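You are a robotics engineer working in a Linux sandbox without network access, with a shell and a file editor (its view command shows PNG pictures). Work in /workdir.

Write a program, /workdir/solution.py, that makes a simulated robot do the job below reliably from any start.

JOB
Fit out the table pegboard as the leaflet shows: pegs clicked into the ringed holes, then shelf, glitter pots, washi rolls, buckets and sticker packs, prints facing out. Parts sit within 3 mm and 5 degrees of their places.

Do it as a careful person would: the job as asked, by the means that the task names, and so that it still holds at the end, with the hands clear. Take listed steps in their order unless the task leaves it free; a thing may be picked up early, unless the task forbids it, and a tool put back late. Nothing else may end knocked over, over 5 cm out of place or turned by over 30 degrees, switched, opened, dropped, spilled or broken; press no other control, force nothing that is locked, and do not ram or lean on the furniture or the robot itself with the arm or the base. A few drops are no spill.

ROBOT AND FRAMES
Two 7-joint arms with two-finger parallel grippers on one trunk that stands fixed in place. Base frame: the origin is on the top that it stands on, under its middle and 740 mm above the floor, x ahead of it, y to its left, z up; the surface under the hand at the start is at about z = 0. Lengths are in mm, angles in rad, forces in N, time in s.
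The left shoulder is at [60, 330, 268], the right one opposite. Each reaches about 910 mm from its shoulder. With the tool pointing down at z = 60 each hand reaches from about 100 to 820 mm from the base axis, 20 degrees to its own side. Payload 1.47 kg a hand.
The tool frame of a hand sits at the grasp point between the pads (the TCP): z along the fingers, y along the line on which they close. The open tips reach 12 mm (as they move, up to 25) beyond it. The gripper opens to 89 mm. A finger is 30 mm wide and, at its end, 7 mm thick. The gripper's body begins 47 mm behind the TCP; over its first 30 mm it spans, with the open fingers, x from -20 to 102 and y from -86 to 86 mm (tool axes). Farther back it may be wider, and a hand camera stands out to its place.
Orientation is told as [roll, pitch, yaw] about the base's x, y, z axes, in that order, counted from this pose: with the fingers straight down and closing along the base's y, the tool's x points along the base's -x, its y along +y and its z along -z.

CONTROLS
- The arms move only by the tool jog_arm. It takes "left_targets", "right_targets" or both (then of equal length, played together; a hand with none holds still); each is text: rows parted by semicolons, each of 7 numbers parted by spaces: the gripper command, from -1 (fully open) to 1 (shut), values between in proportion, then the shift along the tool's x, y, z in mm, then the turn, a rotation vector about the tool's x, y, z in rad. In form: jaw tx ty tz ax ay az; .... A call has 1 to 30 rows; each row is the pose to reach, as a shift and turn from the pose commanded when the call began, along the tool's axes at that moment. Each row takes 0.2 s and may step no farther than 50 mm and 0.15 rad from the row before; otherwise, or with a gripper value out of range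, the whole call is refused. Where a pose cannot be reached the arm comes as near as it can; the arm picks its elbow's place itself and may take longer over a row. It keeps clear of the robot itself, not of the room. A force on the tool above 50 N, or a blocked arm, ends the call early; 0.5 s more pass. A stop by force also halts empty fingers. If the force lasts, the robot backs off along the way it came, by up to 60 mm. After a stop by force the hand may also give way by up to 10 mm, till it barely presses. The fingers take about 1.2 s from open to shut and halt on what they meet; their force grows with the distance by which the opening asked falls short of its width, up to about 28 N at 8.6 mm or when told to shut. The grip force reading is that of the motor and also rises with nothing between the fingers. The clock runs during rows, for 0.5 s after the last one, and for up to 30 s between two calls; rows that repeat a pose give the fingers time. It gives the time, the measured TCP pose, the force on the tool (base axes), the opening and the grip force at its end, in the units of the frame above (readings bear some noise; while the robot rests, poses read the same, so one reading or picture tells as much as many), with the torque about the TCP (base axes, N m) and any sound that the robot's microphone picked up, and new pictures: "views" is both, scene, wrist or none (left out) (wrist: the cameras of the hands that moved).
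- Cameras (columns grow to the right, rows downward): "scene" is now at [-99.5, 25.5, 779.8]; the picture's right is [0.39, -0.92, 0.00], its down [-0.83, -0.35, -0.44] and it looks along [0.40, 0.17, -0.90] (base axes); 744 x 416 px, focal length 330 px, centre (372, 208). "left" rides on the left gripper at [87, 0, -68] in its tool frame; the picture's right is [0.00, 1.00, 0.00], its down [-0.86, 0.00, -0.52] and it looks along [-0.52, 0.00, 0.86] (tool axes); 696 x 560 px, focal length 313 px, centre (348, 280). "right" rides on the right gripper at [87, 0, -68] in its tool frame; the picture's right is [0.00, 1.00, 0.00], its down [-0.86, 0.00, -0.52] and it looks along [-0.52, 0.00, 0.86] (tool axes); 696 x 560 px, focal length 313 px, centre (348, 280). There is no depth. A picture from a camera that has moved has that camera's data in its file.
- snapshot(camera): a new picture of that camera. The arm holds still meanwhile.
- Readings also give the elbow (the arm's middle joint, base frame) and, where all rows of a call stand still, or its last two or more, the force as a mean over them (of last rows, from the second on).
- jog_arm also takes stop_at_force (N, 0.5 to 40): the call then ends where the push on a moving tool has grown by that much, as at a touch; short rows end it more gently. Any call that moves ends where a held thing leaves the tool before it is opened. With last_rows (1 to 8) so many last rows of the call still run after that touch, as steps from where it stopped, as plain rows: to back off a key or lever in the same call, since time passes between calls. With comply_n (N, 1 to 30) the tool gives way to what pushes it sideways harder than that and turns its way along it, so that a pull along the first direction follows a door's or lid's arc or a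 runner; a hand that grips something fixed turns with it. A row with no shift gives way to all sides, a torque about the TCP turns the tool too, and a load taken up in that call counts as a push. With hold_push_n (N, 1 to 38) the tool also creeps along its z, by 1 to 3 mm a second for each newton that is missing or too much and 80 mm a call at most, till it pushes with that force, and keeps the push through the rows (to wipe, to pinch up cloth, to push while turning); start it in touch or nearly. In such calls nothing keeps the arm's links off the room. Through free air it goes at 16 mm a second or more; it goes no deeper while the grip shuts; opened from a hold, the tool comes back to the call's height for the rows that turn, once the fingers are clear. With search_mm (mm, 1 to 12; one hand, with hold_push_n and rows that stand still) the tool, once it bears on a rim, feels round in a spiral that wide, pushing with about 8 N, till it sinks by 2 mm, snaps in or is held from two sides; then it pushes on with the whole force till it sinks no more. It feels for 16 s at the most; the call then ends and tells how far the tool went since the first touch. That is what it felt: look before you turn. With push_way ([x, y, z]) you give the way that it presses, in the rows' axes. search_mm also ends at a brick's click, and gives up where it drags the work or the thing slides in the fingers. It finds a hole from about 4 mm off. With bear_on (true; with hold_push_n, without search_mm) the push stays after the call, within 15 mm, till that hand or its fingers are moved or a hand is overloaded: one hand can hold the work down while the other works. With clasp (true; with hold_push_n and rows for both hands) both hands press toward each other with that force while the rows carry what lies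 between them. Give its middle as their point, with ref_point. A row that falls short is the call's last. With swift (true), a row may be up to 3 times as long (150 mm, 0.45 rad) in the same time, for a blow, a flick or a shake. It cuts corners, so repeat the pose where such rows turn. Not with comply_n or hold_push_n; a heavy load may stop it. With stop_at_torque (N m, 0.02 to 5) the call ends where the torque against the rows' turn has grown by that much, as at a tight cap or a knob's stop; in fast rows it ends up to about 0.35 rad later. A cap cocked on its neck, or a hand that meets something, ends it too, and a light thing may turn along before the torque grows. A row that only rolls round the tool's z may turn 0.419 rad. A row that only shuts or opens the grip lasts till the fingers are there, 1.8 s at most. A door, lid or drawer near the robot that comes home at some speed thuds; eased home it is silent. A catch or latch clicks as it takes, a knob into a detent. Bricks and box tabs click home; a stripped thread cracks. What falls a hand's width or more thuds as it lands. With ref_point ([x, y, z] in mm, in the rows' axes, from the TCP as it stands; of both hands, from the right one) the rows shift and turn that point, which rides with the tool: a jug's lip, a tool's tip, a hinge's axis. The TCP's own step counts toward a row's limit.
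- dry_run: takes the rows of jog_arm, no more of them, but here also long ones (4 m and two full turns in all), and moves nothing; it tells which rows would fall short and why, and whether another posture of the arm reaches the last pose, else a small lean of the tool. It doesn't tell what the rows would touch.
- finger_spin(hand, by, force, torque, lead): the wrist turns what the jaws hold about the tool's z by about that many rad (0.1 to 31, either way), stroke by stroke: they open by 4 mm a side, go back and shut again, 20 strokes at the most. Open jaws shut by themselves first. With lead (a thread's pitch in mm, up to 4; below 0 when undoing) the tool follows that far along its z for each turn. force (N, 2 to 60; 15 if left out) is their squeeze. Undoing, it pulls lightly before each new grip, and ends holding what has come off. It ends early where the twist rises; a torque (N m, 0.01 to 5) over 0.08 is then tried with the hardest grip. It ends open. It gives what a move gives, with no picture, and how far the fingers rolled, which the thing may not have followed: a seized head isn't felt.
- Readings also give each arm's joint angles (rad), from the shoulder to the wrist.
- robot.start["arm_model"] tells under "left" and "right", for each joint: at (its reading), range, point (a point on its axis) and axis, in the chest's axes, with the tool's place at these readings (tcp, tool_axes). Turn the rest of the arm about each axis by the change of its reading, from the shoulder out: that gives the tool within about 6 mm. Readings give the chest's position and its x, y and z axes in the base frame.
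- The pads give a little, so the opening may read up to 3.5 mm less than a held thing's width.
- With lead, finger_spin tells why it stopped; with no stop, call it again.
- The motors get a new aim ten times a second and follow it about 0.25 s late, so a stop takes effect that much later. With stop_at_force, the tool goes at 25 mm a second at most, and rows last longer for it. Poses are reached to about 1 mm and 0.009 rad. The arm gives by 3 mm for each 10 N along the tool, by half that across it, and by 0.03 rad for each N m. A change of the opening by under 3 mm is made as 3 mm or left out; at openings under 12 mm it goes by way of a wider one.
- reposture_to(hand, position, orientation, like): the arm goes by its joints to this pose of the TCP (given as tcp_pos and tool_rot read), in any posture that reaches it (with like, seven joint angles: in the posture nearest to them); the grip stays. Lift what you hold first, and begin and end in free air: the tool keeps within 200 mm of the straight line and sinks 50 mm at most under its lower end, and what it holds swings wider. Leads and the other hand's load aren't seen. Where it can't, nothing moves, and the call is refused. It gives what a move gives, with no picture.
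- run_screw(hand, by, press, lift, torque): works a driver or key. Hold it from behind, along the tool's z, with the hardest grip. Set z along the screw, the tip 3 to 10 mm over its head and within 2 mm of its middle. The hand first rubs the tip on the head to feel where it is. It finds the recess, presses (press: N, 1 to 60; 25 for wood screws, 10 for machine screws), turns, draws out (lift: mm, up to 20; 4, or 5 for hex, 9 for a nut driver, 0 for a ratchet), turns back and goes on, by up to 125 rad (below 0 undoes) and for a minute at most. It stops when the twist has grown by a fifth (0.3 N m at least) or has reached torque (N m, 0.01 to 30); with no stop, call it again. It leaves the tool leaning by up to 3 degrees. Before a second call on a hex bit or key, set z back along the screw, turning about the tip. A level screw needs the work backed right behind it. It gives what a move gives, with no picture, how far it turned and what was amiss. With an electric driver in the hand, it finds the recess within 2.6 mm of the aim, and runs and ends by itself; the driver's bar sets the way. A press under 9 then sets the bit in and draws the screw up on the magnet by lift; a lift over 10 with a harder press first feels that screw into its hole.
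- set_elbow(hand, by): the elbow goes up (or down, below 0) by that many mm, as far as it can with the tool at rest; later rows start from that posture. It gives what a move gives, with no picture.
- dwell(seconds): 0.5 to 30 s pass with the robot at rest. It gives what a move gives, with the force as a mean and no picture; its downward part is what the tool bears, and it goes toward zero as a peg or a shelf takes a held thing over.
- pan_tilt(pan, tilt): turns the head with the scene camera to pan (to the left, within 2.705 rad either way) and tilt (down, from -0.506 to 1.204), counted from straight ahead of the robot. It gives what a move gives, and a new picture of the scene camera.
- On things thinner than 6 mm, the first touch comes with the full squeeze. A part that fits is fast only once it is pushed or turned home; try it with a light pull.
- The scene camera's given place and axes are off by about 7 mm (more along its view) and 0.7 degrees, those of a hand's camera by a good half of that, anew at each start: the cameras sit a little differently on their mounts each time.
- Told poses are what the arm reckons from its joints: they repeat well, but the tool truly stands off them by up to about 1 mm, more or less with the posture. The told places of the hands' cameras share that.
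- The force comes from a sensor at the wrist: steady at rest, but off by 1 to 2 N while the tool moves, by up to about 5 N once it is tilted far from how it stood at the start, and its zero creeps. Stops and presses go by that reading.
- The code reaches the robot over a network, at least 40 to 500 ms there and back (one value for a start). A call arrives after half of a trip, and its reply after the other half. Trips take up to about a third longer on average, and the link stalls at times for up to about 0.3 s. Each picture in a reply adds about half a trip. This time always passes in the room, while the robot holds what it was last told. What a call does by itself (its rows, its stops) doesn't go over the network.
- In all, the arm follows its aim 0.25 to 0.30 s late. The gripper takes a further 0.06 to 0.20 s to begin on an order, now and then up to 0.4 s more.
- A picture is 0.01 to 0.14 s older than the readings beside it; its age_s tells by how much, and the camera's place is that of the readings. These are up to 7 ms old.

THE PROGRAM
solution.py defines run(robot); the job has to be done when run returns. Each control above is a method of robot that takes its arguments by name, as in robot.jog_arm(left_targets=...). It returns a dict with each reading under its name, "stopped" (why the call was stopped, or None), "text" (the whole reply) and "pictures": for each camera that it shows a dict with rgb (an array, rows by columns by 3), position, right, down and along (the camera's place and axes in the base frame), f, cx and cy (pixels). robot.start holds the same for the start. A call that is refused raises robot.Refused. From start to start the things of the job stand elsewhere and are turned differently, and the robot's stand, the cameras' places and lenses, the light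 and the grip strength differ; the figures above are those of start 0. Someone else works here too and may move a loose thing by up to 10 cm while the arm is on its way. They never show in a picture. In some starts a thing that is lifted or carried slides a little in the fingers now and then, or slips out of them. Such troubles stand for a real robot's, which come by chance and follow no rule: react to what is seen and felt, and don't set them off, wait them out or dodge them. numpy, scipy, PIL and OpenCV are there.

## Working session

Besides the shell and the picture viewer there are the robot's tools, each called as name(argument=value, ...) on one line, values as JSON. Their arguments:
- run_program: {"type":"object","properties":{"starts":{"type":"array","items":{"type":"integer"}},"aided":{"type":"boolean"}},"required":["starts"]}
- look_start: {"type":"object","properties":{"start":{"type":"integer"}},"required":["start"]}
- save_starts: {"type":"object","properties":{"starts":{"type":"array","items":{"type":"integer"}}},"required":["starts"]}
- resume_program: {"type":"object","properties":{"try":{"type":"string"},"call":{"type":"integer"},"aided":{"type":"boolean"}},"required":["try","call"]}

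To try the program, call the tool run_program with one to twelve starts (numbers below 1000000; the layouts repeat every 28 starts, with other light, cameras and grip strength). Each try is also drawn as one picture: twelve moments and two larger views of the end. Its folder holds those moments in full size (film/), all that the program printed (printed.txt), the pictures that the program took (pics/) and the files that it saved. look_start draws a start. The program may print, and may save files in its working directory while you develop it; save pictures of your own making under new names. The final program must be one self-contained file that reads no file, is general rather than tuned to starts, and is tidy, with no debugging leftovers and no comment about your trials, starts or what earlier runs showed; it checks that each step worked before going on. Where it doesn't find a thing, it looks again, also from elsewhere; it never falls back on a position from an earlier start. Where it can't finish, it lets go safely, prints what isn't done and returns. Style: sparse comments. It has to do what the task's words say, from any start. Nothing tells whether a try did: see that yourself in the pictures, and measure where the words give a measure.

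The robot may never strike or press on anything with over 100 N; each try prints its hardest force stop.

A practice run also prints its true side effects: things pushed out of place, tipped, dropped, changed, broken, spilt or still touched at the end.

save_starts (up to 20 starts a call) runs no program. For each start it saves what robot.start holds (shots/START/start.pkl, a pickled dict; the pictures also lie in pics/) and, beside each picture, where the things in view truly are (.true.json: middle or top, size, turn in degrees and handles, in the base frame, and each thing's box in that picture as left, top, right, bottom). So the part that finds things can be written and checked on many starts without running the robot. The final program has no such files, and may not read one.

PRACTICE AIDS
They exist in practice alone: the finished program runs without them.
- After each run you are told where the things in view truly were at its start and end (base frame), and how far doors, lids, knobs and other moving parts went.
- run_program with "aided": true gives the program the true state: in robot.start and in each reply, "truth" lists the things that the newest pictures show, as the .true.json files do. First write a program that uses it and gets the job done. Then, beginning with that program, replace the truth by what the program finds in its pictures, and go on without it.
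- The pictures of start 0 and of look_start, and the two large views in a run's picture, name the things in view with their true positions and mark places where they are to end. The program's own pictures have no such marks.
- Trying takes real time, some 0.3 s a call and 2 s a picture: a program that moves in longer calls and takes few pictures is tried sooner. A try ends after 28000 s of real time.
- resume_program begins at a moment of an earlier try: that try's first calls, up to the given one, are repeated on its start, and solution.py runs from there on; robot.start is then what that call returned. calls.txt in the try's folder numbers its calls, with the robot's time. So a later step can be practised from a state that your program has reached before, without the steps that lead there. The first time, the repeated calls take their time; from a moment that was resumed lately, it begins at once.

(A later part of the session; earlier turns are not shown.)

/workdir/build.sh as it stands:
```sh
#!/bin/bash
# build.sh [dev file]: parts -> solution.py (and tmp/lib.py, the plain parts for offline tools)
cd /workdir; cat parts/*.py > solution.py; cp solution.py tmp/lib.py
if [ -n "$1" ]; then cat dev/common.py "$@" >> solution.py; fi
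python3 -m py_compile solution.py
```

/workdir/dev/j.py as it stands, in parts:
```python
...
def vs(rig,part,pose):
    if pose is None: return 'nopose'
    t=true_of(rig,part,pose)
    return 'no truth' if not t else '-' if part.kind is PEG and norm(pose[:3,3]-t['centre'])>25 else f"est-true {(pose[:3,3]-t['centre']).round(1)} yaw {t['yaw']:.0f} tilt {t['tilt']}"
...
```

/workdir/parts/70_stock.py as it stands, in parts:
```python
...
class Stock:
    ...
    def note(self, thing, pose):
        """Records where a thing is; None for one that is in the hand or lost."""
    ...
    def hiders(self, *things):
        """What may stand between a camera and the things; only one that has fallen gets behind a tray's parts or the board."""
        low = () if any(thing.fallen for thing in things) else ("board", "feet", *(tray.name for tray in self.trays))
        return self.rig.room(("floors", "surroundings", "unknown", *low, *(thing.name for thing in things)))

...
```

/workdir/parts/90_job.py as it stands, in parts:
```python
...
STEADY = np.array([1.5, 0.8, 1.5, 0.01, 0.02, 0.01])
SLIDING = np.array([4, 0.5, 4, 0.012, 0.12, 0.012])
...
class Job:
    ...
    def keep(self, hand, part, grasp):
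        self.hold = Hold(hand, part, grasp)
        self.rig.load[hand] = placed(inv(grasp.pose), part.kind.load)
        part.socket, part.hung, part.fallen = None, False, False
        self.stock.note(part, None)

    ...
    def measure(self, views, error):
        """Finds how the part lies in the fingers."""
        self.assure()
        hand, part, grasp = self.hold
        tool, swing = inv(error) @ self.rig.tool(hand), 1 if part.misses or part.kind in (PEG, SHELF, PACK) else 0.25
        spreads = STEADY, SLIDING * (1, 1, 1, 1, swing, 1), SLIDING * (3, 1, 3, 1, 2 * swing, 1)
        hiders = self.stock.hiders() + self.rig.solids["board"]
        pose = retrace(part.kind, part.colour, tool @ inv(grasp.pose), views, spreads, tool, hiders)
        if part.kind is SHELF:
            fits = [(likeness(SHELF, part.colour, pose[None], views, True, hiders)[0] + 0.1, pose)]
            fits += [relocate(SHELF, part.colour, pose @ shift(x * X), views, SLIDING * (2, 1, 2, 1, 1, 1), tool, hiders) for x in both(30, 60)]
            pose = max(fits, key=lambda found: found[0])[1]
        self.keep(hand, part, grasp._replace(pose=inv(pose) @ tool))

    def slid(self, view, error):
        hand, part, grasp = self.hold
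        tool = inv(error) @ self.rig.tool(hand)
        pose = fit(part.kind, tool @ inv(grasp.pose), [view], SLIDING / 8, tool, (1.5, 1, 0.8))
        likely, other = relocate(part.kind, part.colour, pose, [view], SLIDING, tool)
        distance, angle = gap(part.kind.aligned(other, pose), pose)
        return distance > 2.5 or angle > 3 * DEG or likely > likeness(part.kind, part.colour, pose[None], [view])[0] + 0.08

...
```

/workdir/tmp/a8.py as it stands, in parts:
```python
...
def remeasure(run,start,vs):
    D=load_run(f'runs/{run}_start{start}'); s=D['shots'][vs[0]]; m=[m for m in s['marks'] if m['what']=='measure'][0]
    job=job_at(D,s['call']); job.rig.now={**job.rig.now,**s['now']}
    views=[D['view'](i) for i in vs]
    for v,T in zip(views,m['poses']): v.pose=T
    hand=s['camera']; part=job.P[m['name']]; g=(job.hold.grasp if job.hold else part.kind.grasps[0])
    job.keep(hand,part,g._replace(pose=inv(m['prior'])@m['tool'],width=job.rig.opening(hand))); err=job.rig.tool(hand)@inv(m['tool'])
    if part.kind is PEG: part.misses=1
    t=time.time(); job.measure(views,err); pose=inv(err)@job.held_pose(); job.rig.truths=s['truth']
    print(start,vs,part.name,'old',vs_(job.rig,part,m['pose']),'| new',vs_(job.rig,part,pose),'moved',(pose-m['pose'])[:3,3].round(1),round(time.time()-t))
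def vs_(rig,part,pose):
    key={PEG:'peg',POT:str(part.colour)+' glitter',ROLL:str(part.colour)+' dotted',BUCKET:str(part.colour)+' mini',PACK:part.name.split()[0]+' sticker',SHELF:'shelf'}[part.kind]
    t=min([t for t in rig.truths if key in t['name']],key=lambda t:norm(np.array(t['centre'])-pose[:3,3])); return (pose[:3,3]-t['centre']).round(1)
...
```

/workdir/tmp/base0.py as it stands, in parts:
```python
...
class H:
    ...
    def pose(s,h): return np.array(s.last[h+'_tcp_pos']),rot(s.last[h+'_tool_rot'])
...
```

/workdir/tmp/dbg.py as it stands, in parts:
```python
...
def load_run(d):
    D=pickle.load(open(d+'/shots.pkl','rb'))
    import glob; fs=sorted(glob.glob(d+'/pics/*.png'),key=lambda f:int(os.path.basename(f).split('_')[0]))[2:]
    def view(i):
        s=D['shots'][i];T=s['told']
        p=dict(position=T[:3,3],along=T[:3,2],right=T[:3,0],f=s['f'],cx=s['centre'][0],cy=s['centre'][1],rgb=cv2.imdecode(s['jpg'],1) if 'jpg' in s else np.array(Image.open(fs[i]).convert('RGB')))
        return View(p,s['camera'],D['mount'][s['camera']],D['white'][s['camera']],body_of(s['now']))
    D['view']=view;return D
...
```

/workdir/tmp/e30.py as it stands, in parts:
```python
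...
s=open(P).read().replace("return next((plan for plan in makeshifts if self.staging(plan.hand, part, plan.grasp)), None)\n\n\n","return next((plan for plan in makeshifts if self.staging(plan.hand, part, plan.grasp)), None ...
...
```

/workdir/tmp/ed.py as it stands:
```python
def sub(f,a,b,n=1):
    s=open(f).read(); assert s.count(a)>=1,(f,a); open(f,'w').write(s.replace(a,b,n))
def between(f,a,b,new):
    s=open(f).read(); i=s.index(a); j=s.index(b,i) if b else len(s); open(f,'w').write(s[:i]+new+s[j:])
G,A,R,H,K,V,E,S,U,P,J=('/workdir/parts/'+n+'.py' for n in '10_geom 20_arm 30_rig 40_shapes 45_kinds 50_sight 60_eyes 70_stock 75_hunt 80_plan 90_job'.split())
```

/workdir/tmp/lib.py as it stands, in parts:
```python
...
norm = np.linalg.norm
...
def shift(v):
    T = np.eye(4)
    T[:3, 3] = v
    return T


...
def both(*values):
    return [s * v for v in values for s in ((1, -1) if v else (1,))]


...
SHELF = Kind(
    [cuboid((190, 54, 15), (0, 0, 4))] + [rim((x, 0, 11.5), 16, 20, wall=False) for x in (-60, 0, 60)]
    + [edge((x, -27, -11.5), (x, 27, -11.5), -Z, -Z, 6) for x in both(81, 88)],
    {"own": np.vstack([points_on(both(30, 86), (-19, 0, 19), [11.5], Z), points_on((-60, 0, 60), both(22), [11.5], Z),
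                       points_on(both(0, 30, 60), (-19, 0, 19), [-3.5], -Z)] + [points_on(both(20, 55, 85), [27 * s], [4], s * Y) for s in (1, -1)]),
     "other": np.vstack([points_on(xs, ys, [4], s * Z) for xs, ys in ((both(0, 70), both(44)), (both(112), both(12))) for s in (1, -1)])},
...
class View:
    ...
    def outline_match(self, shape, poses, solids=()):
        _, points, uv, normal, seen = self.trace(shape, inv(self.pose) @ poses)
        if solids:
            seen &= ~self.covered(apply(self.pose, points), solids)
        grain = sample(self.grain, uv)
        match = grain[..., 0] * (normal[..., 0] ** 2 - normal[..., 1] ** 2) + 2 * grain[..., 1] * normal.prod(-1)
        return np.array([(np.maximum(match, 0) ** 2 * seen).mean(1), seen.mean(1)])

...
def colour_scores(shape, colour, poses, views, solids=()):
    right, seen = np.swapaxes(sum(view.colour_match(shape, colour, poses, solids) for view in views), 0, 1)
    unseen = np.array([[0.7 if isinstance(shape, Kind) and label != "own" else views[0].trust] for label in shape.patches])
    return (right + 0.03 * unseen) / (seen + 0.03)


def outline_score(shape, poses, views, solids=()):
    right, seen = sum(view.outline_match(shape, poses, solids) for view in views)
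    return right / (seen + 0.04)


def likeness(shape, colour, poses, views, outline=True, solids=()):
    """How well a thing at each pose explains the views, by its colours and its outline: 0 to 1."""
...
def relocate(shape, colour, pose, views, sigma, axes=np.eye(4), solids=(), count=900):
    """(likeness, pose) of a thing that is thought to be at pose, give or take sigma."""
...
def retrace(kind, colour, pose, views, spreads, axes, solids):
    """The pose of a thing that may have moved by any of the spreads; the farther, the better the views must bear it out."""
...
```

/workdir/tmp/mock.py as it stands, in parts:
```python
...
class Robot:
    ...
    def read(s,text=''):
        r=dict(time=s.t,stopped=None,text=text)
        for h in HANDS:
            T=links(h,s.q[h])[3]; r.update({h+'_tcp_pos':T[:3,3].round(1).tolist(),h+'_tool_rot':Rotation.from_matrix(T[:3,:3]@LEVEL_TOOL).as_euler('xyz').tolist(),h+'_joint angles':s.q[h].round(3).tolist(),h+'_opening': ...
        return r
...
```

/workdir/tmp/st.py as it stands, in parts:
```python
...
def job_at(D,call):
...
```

```bash
cd /workdir/tmp && cat > e.py <<'EOF'
from ed import *
sub(J,'fits = [(likeness(SHELF, part.colour, pose[None], views, True, hiders)[0] + 0.1, pose)]','fits = [(max(likeness(SHELF, part.colour, pose[None], views, True, hiders)[0], 0.4) + 0.1, pose)]')
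EOF
python e.py && cd .. && ./build.sh dev/j.py && export OMP_NUM_THREADS=1 && grep -A3 -h 'hand_over' runs/028_start182/log.txt | grep '>>>' | head -3; grep '>>>' runs/028_start182/log.txt | grep -A8 'pick shelf' | cut -c1-190; cat > tmp/b2.py <<'EOF'
from a8 import *
import re
for st in (169,174,182,185,193):
    t=open(f'runs/028_start{st}/log.txt').read()
    seg=t[t.index('>>> pick shelf'):]; seg=seg[:seg.index('>>> pick gold')]
    for a,b in re.findall(r'measure v(\d+)\w,(\d+)\w',seg): remeasure('028',st,(int(a),int(b)))
EOF
timeout 500 python tmp/b2.py
```

```text
>>>  hand_over t586 #260 cost 5.5
>>> pick shelf t558 #245 left cost 6.4 g14
>>>   confirm v33l,34l True L0.92 moved [ 0.3  0.1 -0.5] est-true [ 0.1  0.4 -0.2] yaw -105 tilt 1
>>>  hand_over t586 #260 cost 5.5
>>>   measure v35l,36r L0.83 slide [ 0.4  0.5  0.5 -0.5 -0.   0.2] arm [0. 0. 0.] w 54.0 est-true [0.9 1.5 0.4] yaw 0 tilt 1
>>>  place t622 #277 cost 2.0
>>>   measure v37r,38l L0.73 slide [-2.2 -0.   0.5  0.3 -0.2  0. ] arm [0.1 0.2 0.4] w 14.8 est-true [0.2 2.  0.6] yaw -90 tilt 0
>>>   check shelf v39r,40l True L0.81 done True off [-0.5 -0.8 -0.5  0.2  0.  -0.6] est-true [-0.7  1.4  0.2] yaw -91 tilt 0
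>>> pick gold pot t669 #299 left cost 2.9 g3
>>>   confirm v41l,42l True L0.79 moved [ 0.6  0.3 -0. ] est-true [-1.   0.9  0.2] yaw -43 tilt 0
169 (51, 52) shelf old [0.9 0.4 0.2] | new [0.9 0.4 0.2] moved [-0. -0.  0.] 3
169 (53, 54) shelf old [16.3 58.7  0.3] | new [-0.4  1.   0.2] moved [-16.7 -57.6  -0.1] 2
169 (55, 56) shelf old [ 2.1 61.3  0. ] | new [ 0.1  1.3 -0. ] moved [ -2.  -60.   -0.1] 2
169 (74, 75) shelf old [5.5 1.  0.1] | new [5.5 1.  0.1] moved [ 0.  0. -0.] 2
169 (76, 77) shelf old [0.7 1.5 0.6] | new [0.7 1.5 0.6] moved [-0. -0. -0.] 3
174 (70, 71) shelf old [ 1.1 -0.9 -0. ] | new [-51.   28.9  -0.6] moved [-52.1  29.8  -0.5] 2
174 (72, 73) shelf old [-0.1 -0.7 -0.6] | new [-0.1 -0.7 -0.6] moved [-0. -0.  0.] 2
174 (74, 75) shelf old [ 0.9 -0.2 -1. ] | new [ 0.9 -0.2 -0.9] moved [-0. -0.  0.] 2
174 (76, 77) shelf old [-0.1  0.2 -0.5] | new [-0.1  0.2 -0.5] moved [ 0.  0. -0.] 2
174 (78, 79) shelf old [ 0.3  0.1 -0.4] | new [ 0.3  0.1 -0.4] moved [ 0.  0. -0.] 2
174 (80, 81) shelf old [-0.3 -1.1 -0.3] | new [-0.2 -1.2 -0.4] moved [ 0.1 -0.1 -0. ] 2
174 (82, 83) shelf old [-18.   18.1   3.9] | new [-0.6 -0.4  0.3] moved [ 17.4 -18.5  -3.6] 2
174 (92, 93) shelf old [ 0.1 -1.1  0.1] | new [ 0.1 -1.1  0.1] moved [ 0. -0. -0.] 2
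182 (35, 36) shelf old [0.9 1.5 0.4] | new [0.9 1.5 0.4] moved [-0. -0.  0.] 2
182 (37, 38) shelf old [0.2 2.  0.6] | new [0.2 2.  0.6] moved [0. 0. 0.] 2
185 (32, 33) shelf old [-0.2 -0.4  0. ] | new [ 30.2 -54.   -0.2] moved [ 30.4 -53.6  -0.3] 2
185 (34, 35) shelf old [-0.2  0.4 -0.5] | new [-0.2  0.4 -0.5] moved [ 0.  0. -0.] 2
185 (36, 37) shelf old [ 0.1  0.3 -0.5] | new [ 0.1  0.3 -0.5] moved [ 0. -0.  0.] 2
185 (38, 39) shelf old [-0.7  0.3 -0.6] | new [-0.7  0.3 -0.6] moved [-0. -0. -0.] 2
185 (40, 41) shelf old [-0.2  0.4 -0.3] | new [-0.2  0.4 -0.3] moved [-0. -0. -0.] 2
185 (42, 43) shelf old [-0.3  1.5  0. ] | new [-0.3  1.5  0. ] moved [-0. -0.  0.] 2
185 (44, 45) shelf old [-0.2  0.4  0. ] | new [-0.2  0.4 -0. ] moved [ 0.  0. -0.] 2
193 (33, 34) shelf old [ 0.2 -0.5 -0.4] | new [ 0.2 -0.5 -0.4] moved [ 0. -0.  0.] 2
193 (35, 36) shelf old [-0.1  0.4  0.2] | new [-0.1  0.3  0.3] moved [ 0. -0.  0.] 2
```

```bash
cd /workdir && export OMP_NUM_THREADS=1 && cat > tmp/b3.py <<'EOF'
from a8 import *
import re
def cand(run,start,vs):
    D=load_run(f'runs/{run}_start{start}'); s=D['shots'][vs[0]]; m=[m for m in s['marks'] if m['what']=='measure'][0]
    job=job_at(D,s['call']); job.rig.now={**job.rig.now,**s['now']}
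    views=[D['view'](i) for i in vs]
    for v,T in zip(views,m['poses']): v.pose=T
    part=job.P[m['name']]; job.stock.note(part,None); tool=m['tool']; hiders=job.stock.hiders()+job.rig.solids['board']; job.rig.truths=s['truth']
    pose=retrace(SHELF,'wood',m['prior'],views,(STEADY,SLIDING,SLIDING*(3,1,3,1,2,1)),tool,hiders)
    o=[]
    for T in [pose]+[relocate(SHELF,'wood',pose@shift(x*X),views,SLIDING*(2,1,2,1,1,1),tool,hiders)[1] for x in both(30,60)]:
        o.append((norm(vs_(job.rig,part,T)),likeness(SHELF,'wood',T[None],views,True,hiders)[0],colour_scores(SHELF,'wood',T[None],views,hiders)[:,0],outline_score(SHELF,T[None],views,hiders)[0],[round(outline_score(SHELF,T[None],[v],hiders)[0],2) for v in views],[round(v.outline_match(SHELF,T[None],hiders)[1,0],2) for v in views]))
    alt=max(o[1:],key=lambda r:r[1]); alt2=max(o[1:],key=lambda r:r[3])
    f=lambda r:f'err {r[0]:3.0f} L{r[1]:.2f} c{r[2].round(2)} o{r[3]:.2f} {np.array(r[4])} s{np.array(r[5])}'
    print(start,vs,f(o[0]),'|',f(alt),f'| o-best err {alt2[0]:.0f} o{alt2[3]:.2f}')
for st in (169,171,174,185,188,190,193,195):
    t=open(f'runs/028_start{st}/log.txt').read()
    seg=t[t.index('>>> pick shelf'):]; seg=seg[:seg.index('>>> pick gold')]
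    for a,b in re.findall(r'measure v(\d+)\w,(\d+)\w',seg): cand('028',st,(int(a),int(b)))
EOF
timeout 550 python tmp/b3.py
```

```text
169 (51, 52) err   1 L0.74 c[0.96 0.66] o0.69 [0.71 0.61] s[0.56 0.42] | err  61 L0.64 c[0.95 0.62] o0.54 [0.56 0.47] s[0.41 0.4 ] | o-best err 61 o0.54
169 (53, 54) err  61 L0.55 c[0.83 0.61] o0.43 [0.33 0.43] s[0.12 0.59] | err   1 L0.76 c[0.93 0.75] o0.69 [0.45 0.69] s[0.06 0.46] | o-best err 1 o0.69
169 (55, 56) err  61 L0.51 c[0.86 0.59] o0.37 [0.04 0.41] s[0.07 0.55] | err   1 L0.76 c[0.94 0.65] o0.75 [0.48 0.74] s[0.06 0.5 ] | o-best err 1 o0.75
169 (74, 75) err   6 L0.68 c[0.96 0.74] o0.54 [0.48 0.53] s[0.23 0.29] | err  10 L0.58 c[0.95 0.48] o0.49 [0.44 0.47] s[0.21 0.29] | o-best err 10 o0.49
169 (76, 77) err   2 L0.64 c[0.97 0.36] o0.70 [0.56 0.7 ] s[0.15 0.59] | err  59 L0.58 c[0.75 0.72] o0.46 [0.54 0.42] s[0.09 0.63] | o-best err 59 o0.46
171 (41, 42) err   1 L0.88 c[0.95 0.96] o0.82 [0.81 0.7 ] s[0.39 0.22] | err  60 L0.67 c[0.81 0.61] o0.64 [0.72 0.44] s[0.26 0.21] | o-best err 60 o0.64
171 (43, 44) err   1 L0.81 c[0.92 0.83] o0.76 [0.52 0.77] s[0.11 0.48] | err  59 L0.67 c[0.89 0.53] o0.65 [0.46 0.66] s[0.12 0.3 ] | o-best err 59 o0.65
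174 (70, 71) err   1 L0.44 c[0.93 0.09] o0.67 [0.56 0.69] s[0.28 0.4 ] | err  59 L0.58 c[0.88 0.36] o0.60 [0.45 0.63] s[0.2  0.25] | o-best err 59 o0.60
174 (72, 73) err   1 L0.74 c[0.91 0.6 ] o0.73 [0.51 0.76] s[0.16 0.52] | err  59 L0.54 c[0.67 0.6 ] o0.47 [0.26 0.48] s[0.09 0.52] | o-best err 61 o0.50
174 (74, 75) err   1 L0.74 c[0.91 0.68] o0.70 [0.52 0.71] s[0.16 0.63] | err  60 L0.54 c[0.73 0.5 ] o0.47 [0.39 0.47] s[0.11 0.59] | o-best err 60 o0.47
174 (76, 77) err   1 L0.74 c[0.91 0.69] o0.70 [0.49 0.72] s[0.16 0.63] | err  60 L0.55 c[0.72 0.53] o0.48 [0.36 0.48] s[0.11 0.59] | o-best err 60 o0.48
174 (78, 79) err   1 L0.75 c[0.91 0.7 ] o0.71 [0.55 0.72] s[0.17 0.63] | err  60 L0.56 c[0.72 0.52] o0.50 [0.39 0.5 ] s[0.11 0.58] | o-best err 60 o0.50
174 (80, 81) err   1 L0.70 c[0.82 0.7 ] o0.66 [0.62 0.6 ] s[0.17 0.31] | err  29 L0.66 c[0.85 0.7 ] o0.57 [0.41 0.58] s[0.13 0.31] | o-best err 29 o0.57
174 (82, 83) err  25 L0.48 c[0.87 0.77] o0.28 [0.27 0.26] s[0.18 0.49] | err   1 L0.63 c[0.91 0.74] o0.49 [0.48 0.45] s[0.25 0.49] | o-best err 1 o0.49
174 (92, 93) err   1 L0.75 c[0.91 0.66] o0.73 [0.58 0.75] s[0.25 0.62] | err  61 L0.53 c[0.73 0.62] o0.42 [0.19 0.5 ] s[0.24 0.55] | o-best err 55 o0.44
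185 (32, 33) err   0 L0.51 c[0.86 0.16] o0.70 [0.72 0.55] s[0.4  0.21] | err  62 L0.64 c[0.7 0.7] o0.58 [0.6  0.45] s[0.32 0.2 ] | o-best err 62 o0.58
185 (34, 35) err   1 L0.74 c[0.93 0.67] o0.68 [0.66 0.65] s[0.13 0.64] | err  59 L0.57 c[0.73 0.62] o0.48 [0.45 0.45] s[0.07 0.57] | o-best err 59 o0.48
185 (36, 37) err   1 L0.74 c[0.93 0.71] o0.68 [0.65 0.65] s[0.13 0.64] | err  60 L0.56 c[0.72 0.61] o0.47 [0.43 0.45] s[0.07 0.57] | o-best err 60 o0.47
185 (38, 39) err   1 L0.78 c[0.93 0.83] o0.69 [0.66 0.66] s[0.13 0.65] | err  60 L0.62 c[0.78 0.73] o0.51 [0.44 0.49] s[0.07 0.56] | o-best err 60 o0.51
185 (40, 41) err   1 L0.81 c[0.94 0.93] o0.70 [0.64 0.67] s[0.13 0.57] | err  60 L0.58 c[0.72 0.72] o0.47 [0.44 0.44] s[0.06 0.59] | o-best err 60 o0.47
185 (42, 43) err   2 L0.75 c[0.93 0.7 ] o0.69 [0.69 0.54] s[0.24 0.14] | err  31 L0.69 c[0.83 0.7 ] o0.62 [0.6  0.51] s[0.22 0.12] | o-best err 31 o0.62
185 (44, 45) err   0 L0.82 c[0.9  0.84] o0.77 [0.52 0.78] s[0.12 0.54] | err  60 L0.60 c[0.7 0.7] o0.51 [0.34 0.54] s[0.15 0.42] | o-best err 60 o0.51
188 (31, 32) err   1 L0.75 c[0.96 0.54] o0.78 [0.67 0.78] s[0.21 0.44] | err  59 L0.76 c[0.94 0.67] o0.72 [0.6  0.72] s[0.18 0.3 ] | o-best err 59 o0.72
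188 (33, 34) err   1 L0.79 c[0.96 0.76] o0.73 [0.56 0.72] s[0.12 0.51] | err   7 L0.54 c[0.96 0.76] o0.35 [0.57 0.27] s[0.11 0.56] | o-best err 61 o0.45
190 (33, 34) err   1 L0.71 c[0.91 0.53] o0.71 [0.63 0.72] s[0.33 0.61] | err  59 L0.54 c[0.69 0.64] o0.45 [0.45 0.41] s[0.44 0.51] | o-best err 60 o0.49
190 (37, 38) err   2 L0.73 c[0.86 0.74] o0.67 [0.58 0.67] s[0.24 0.44] | err  62 L0.75 c[0.94 0.74] o0.68 [0.49 0.72] s[0.21 0.35] | o-best err 62 o0.68
190 (39, 40) err   1 L0.74 c[0.94 0.63] o0.72 [0.56 0.71] s[0.12 0.58] | err  61 L0.62 c[0.85 0.56] o0.56 [0.27 0.58] s[0.06 0.46] | o-best err 61 o0.56
193 (33, 34) err   1 L0.85 c[0.96 0.96] o0.75 [0.83 0.54] s[0.39 0.27] | err  60 L0.73 c[0.94 0.67] o0.66 [0.75 0.45] s[0.29 0.21] | o-best err 60 o0.66
193 (35, 36) err   0 L0.81 c[0.96 0.78] o0.76 [0.61 0.77] s[0.23 0.54] | err  60 L0.60 c[0.74 0.65] o0.52 [0.35 0.53] s[0.11 0.54] | o-best err 60 o0.52
195 (37, 38) err   1 L0.50 c[0.86 0.16] o0.68 [0.72 0.53] s[0.26 0.2 ] | err  71 L0.65 c[0.83 0.7 ] o0.55 [0.41 0.53] s[0.08 0.17] | o-best err 71 o0.55
195 (39, 40) err   2 L0.83 c[0.96 0.91] o0.74 [0.58 0.73] s[0.11 0.63] | err  59 L0.64 c[0.82 0.65] o0.56 [0.46 0.54] s[0.1  0.53] | o-best err 59 o0.56
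```

```bash
cd /workdir/tmp && cat > e.py <<'EOF'
from ed import *
between(J,'            fits = [(max(likeness(SHELF','        self.keep(hand, part, grasp._replace','''            slid = [relocate(SHELF, part.colour, pose @ shift(x * X), views, SLIDING * (2, 1, 2, 1, 1, 1), tool, hiders)[1] for x in both(30, 60)]
            scores = outline_score(SHELF, np.array([pose, *slid]), views, hiders)
            if scores.max() > max(scores[0] + 0.1, 0.4):
                pose = slid[scores.argmax() - 1]
''')
EOF
python e.py && cd .. && ./build.sh dev/j.py && export OMP_NUM_THREADS=1 && timeout 500 python tmp/b2.py | awk -F'new' '{print $1 $2}' | cut -c1-110; cp -r parts tmp/parts_029
```

```text
169 (51, 52) shelf old [0.9 0.4 0.2] |  [0.9 0.4 0.2] moved [-0. -0.  0.] 2
169 (53, 54) shelf old [16.3 58.7  0.3] |  [-0.4  1.   0.2] moved [-16.7 -57.6  -0.1] 2
169 (55, 56) shelf old [ 2.1 61.3  0. ] |  [ 0.1  1.3 -0. ] moved [ -2.  -60.   -0.1] 2
169 (74, 75) shelf old [5.5 1.  0.1] |  [5.5 1.  0.1] moved [ 0.  0. -0.] 2
169 (76, 77) shelf old [0.7 1.5 0.6] |  [0.7 1.5 0.6] moved [-0. -0. -0.] 2
174 (70, 71) shelf old [ 1.1 -0.9 -0. ] |  [ 1.1 -0.9 -0. ] moved [-0. -0.  0.] 2
174 (72, 73) shelf old [-0.1 -0.7 -0.6] |  [-0.1 -0.7 -0.6] moved [-0. -0.  0.] 2
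174 (74, 75) shelf old [ 0.9 -0.2 -1. ] |  [ 0.9 -0.2 -0.9] moved [-0. -0.  0.] 2
174 (76, 77) shelf old [-0.1  0.2 -0.5] |  [-0.1  0.2 -0.5] moved [ 0.  0. -0.] 2
174 (78, 79) shelf old [ 0.3  0.1 -0.4] |  [ 0.3  0.1 -0.4] moved [ 0.  0. -0.] 2
174 (80, 81) shelf old [-0.3 -1.1 -0.3] |  [-0.2 -1.2 -0.4] moved [ 0.1 -0.1 -0. ] 2
174 (82, 83) shelf old [-18.   18.1   3.9] |  [-0.6 -0.4  0.3] moved [ 17.4 -18.5  -3.6] 2
174 (92, 93) shelf old [ 0.1 -1.1  0.1] |  [ 0.1 -1.1  0.1] moved [ 0. -0. -0.] 2
182 (35, 36) shelf old [0.9 1.5 0.4] |  [0.9 1.5 0.4] moved [-0. -0.  0.] 2
182 (37, 38) shelf old [0.2 2.  0.6] |  [0.2 2.  0.6] moved [0. 0. 0.] 2
185 (32, 33) shelf old [-0.2 -0.4  0. ] |  [-0.2 -0.4  0. ] moved [-0.  0.  0.] 2
185 (34, 35) shelf old [-0.2  0.4 -0.5] |  [-0.2  0.4 -0.5] moved [ 0.  0. -0.] 2
185 (36, 37) shelf old [ 0.1  0.3 -0.5] |  [ 0.1  0.3 -0.5] moved [ 0. -0.  0.] 2
185 (38, 39) shelf old [-0.7  0.3 -0.6] |  [-0.7  0.3 -0.6] moved [-0. -0. -0.] 2
185 (40, 41) shelf old [-0.2  0.4 -0.3] |  [-0.2  0.4 -0.3] moved [-0. -0. -0.] 2
185 (42, 43) shelf old [-0.3  1.5  0. ] |  [-0.3  1.5  0. ] moved [-0. -0.  0.] 2
185 (44, 45) shelf old [-0.2  0.4  0. ] |  [-0.2  0.4 -0. ] moved [ 0.  0. -0.] 2
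193 (33, 34) shelf old [ 0.2 -0.5 -0.4] |  [ 0.2 -0.5 -0.4] moved [ 0. -0.  0.] 2
193 (35, 36) shelf old [-0.1  0.4  0.2] |  [-0.1  0.3  0.3] moved [ 0. -0.  0.] 2
```

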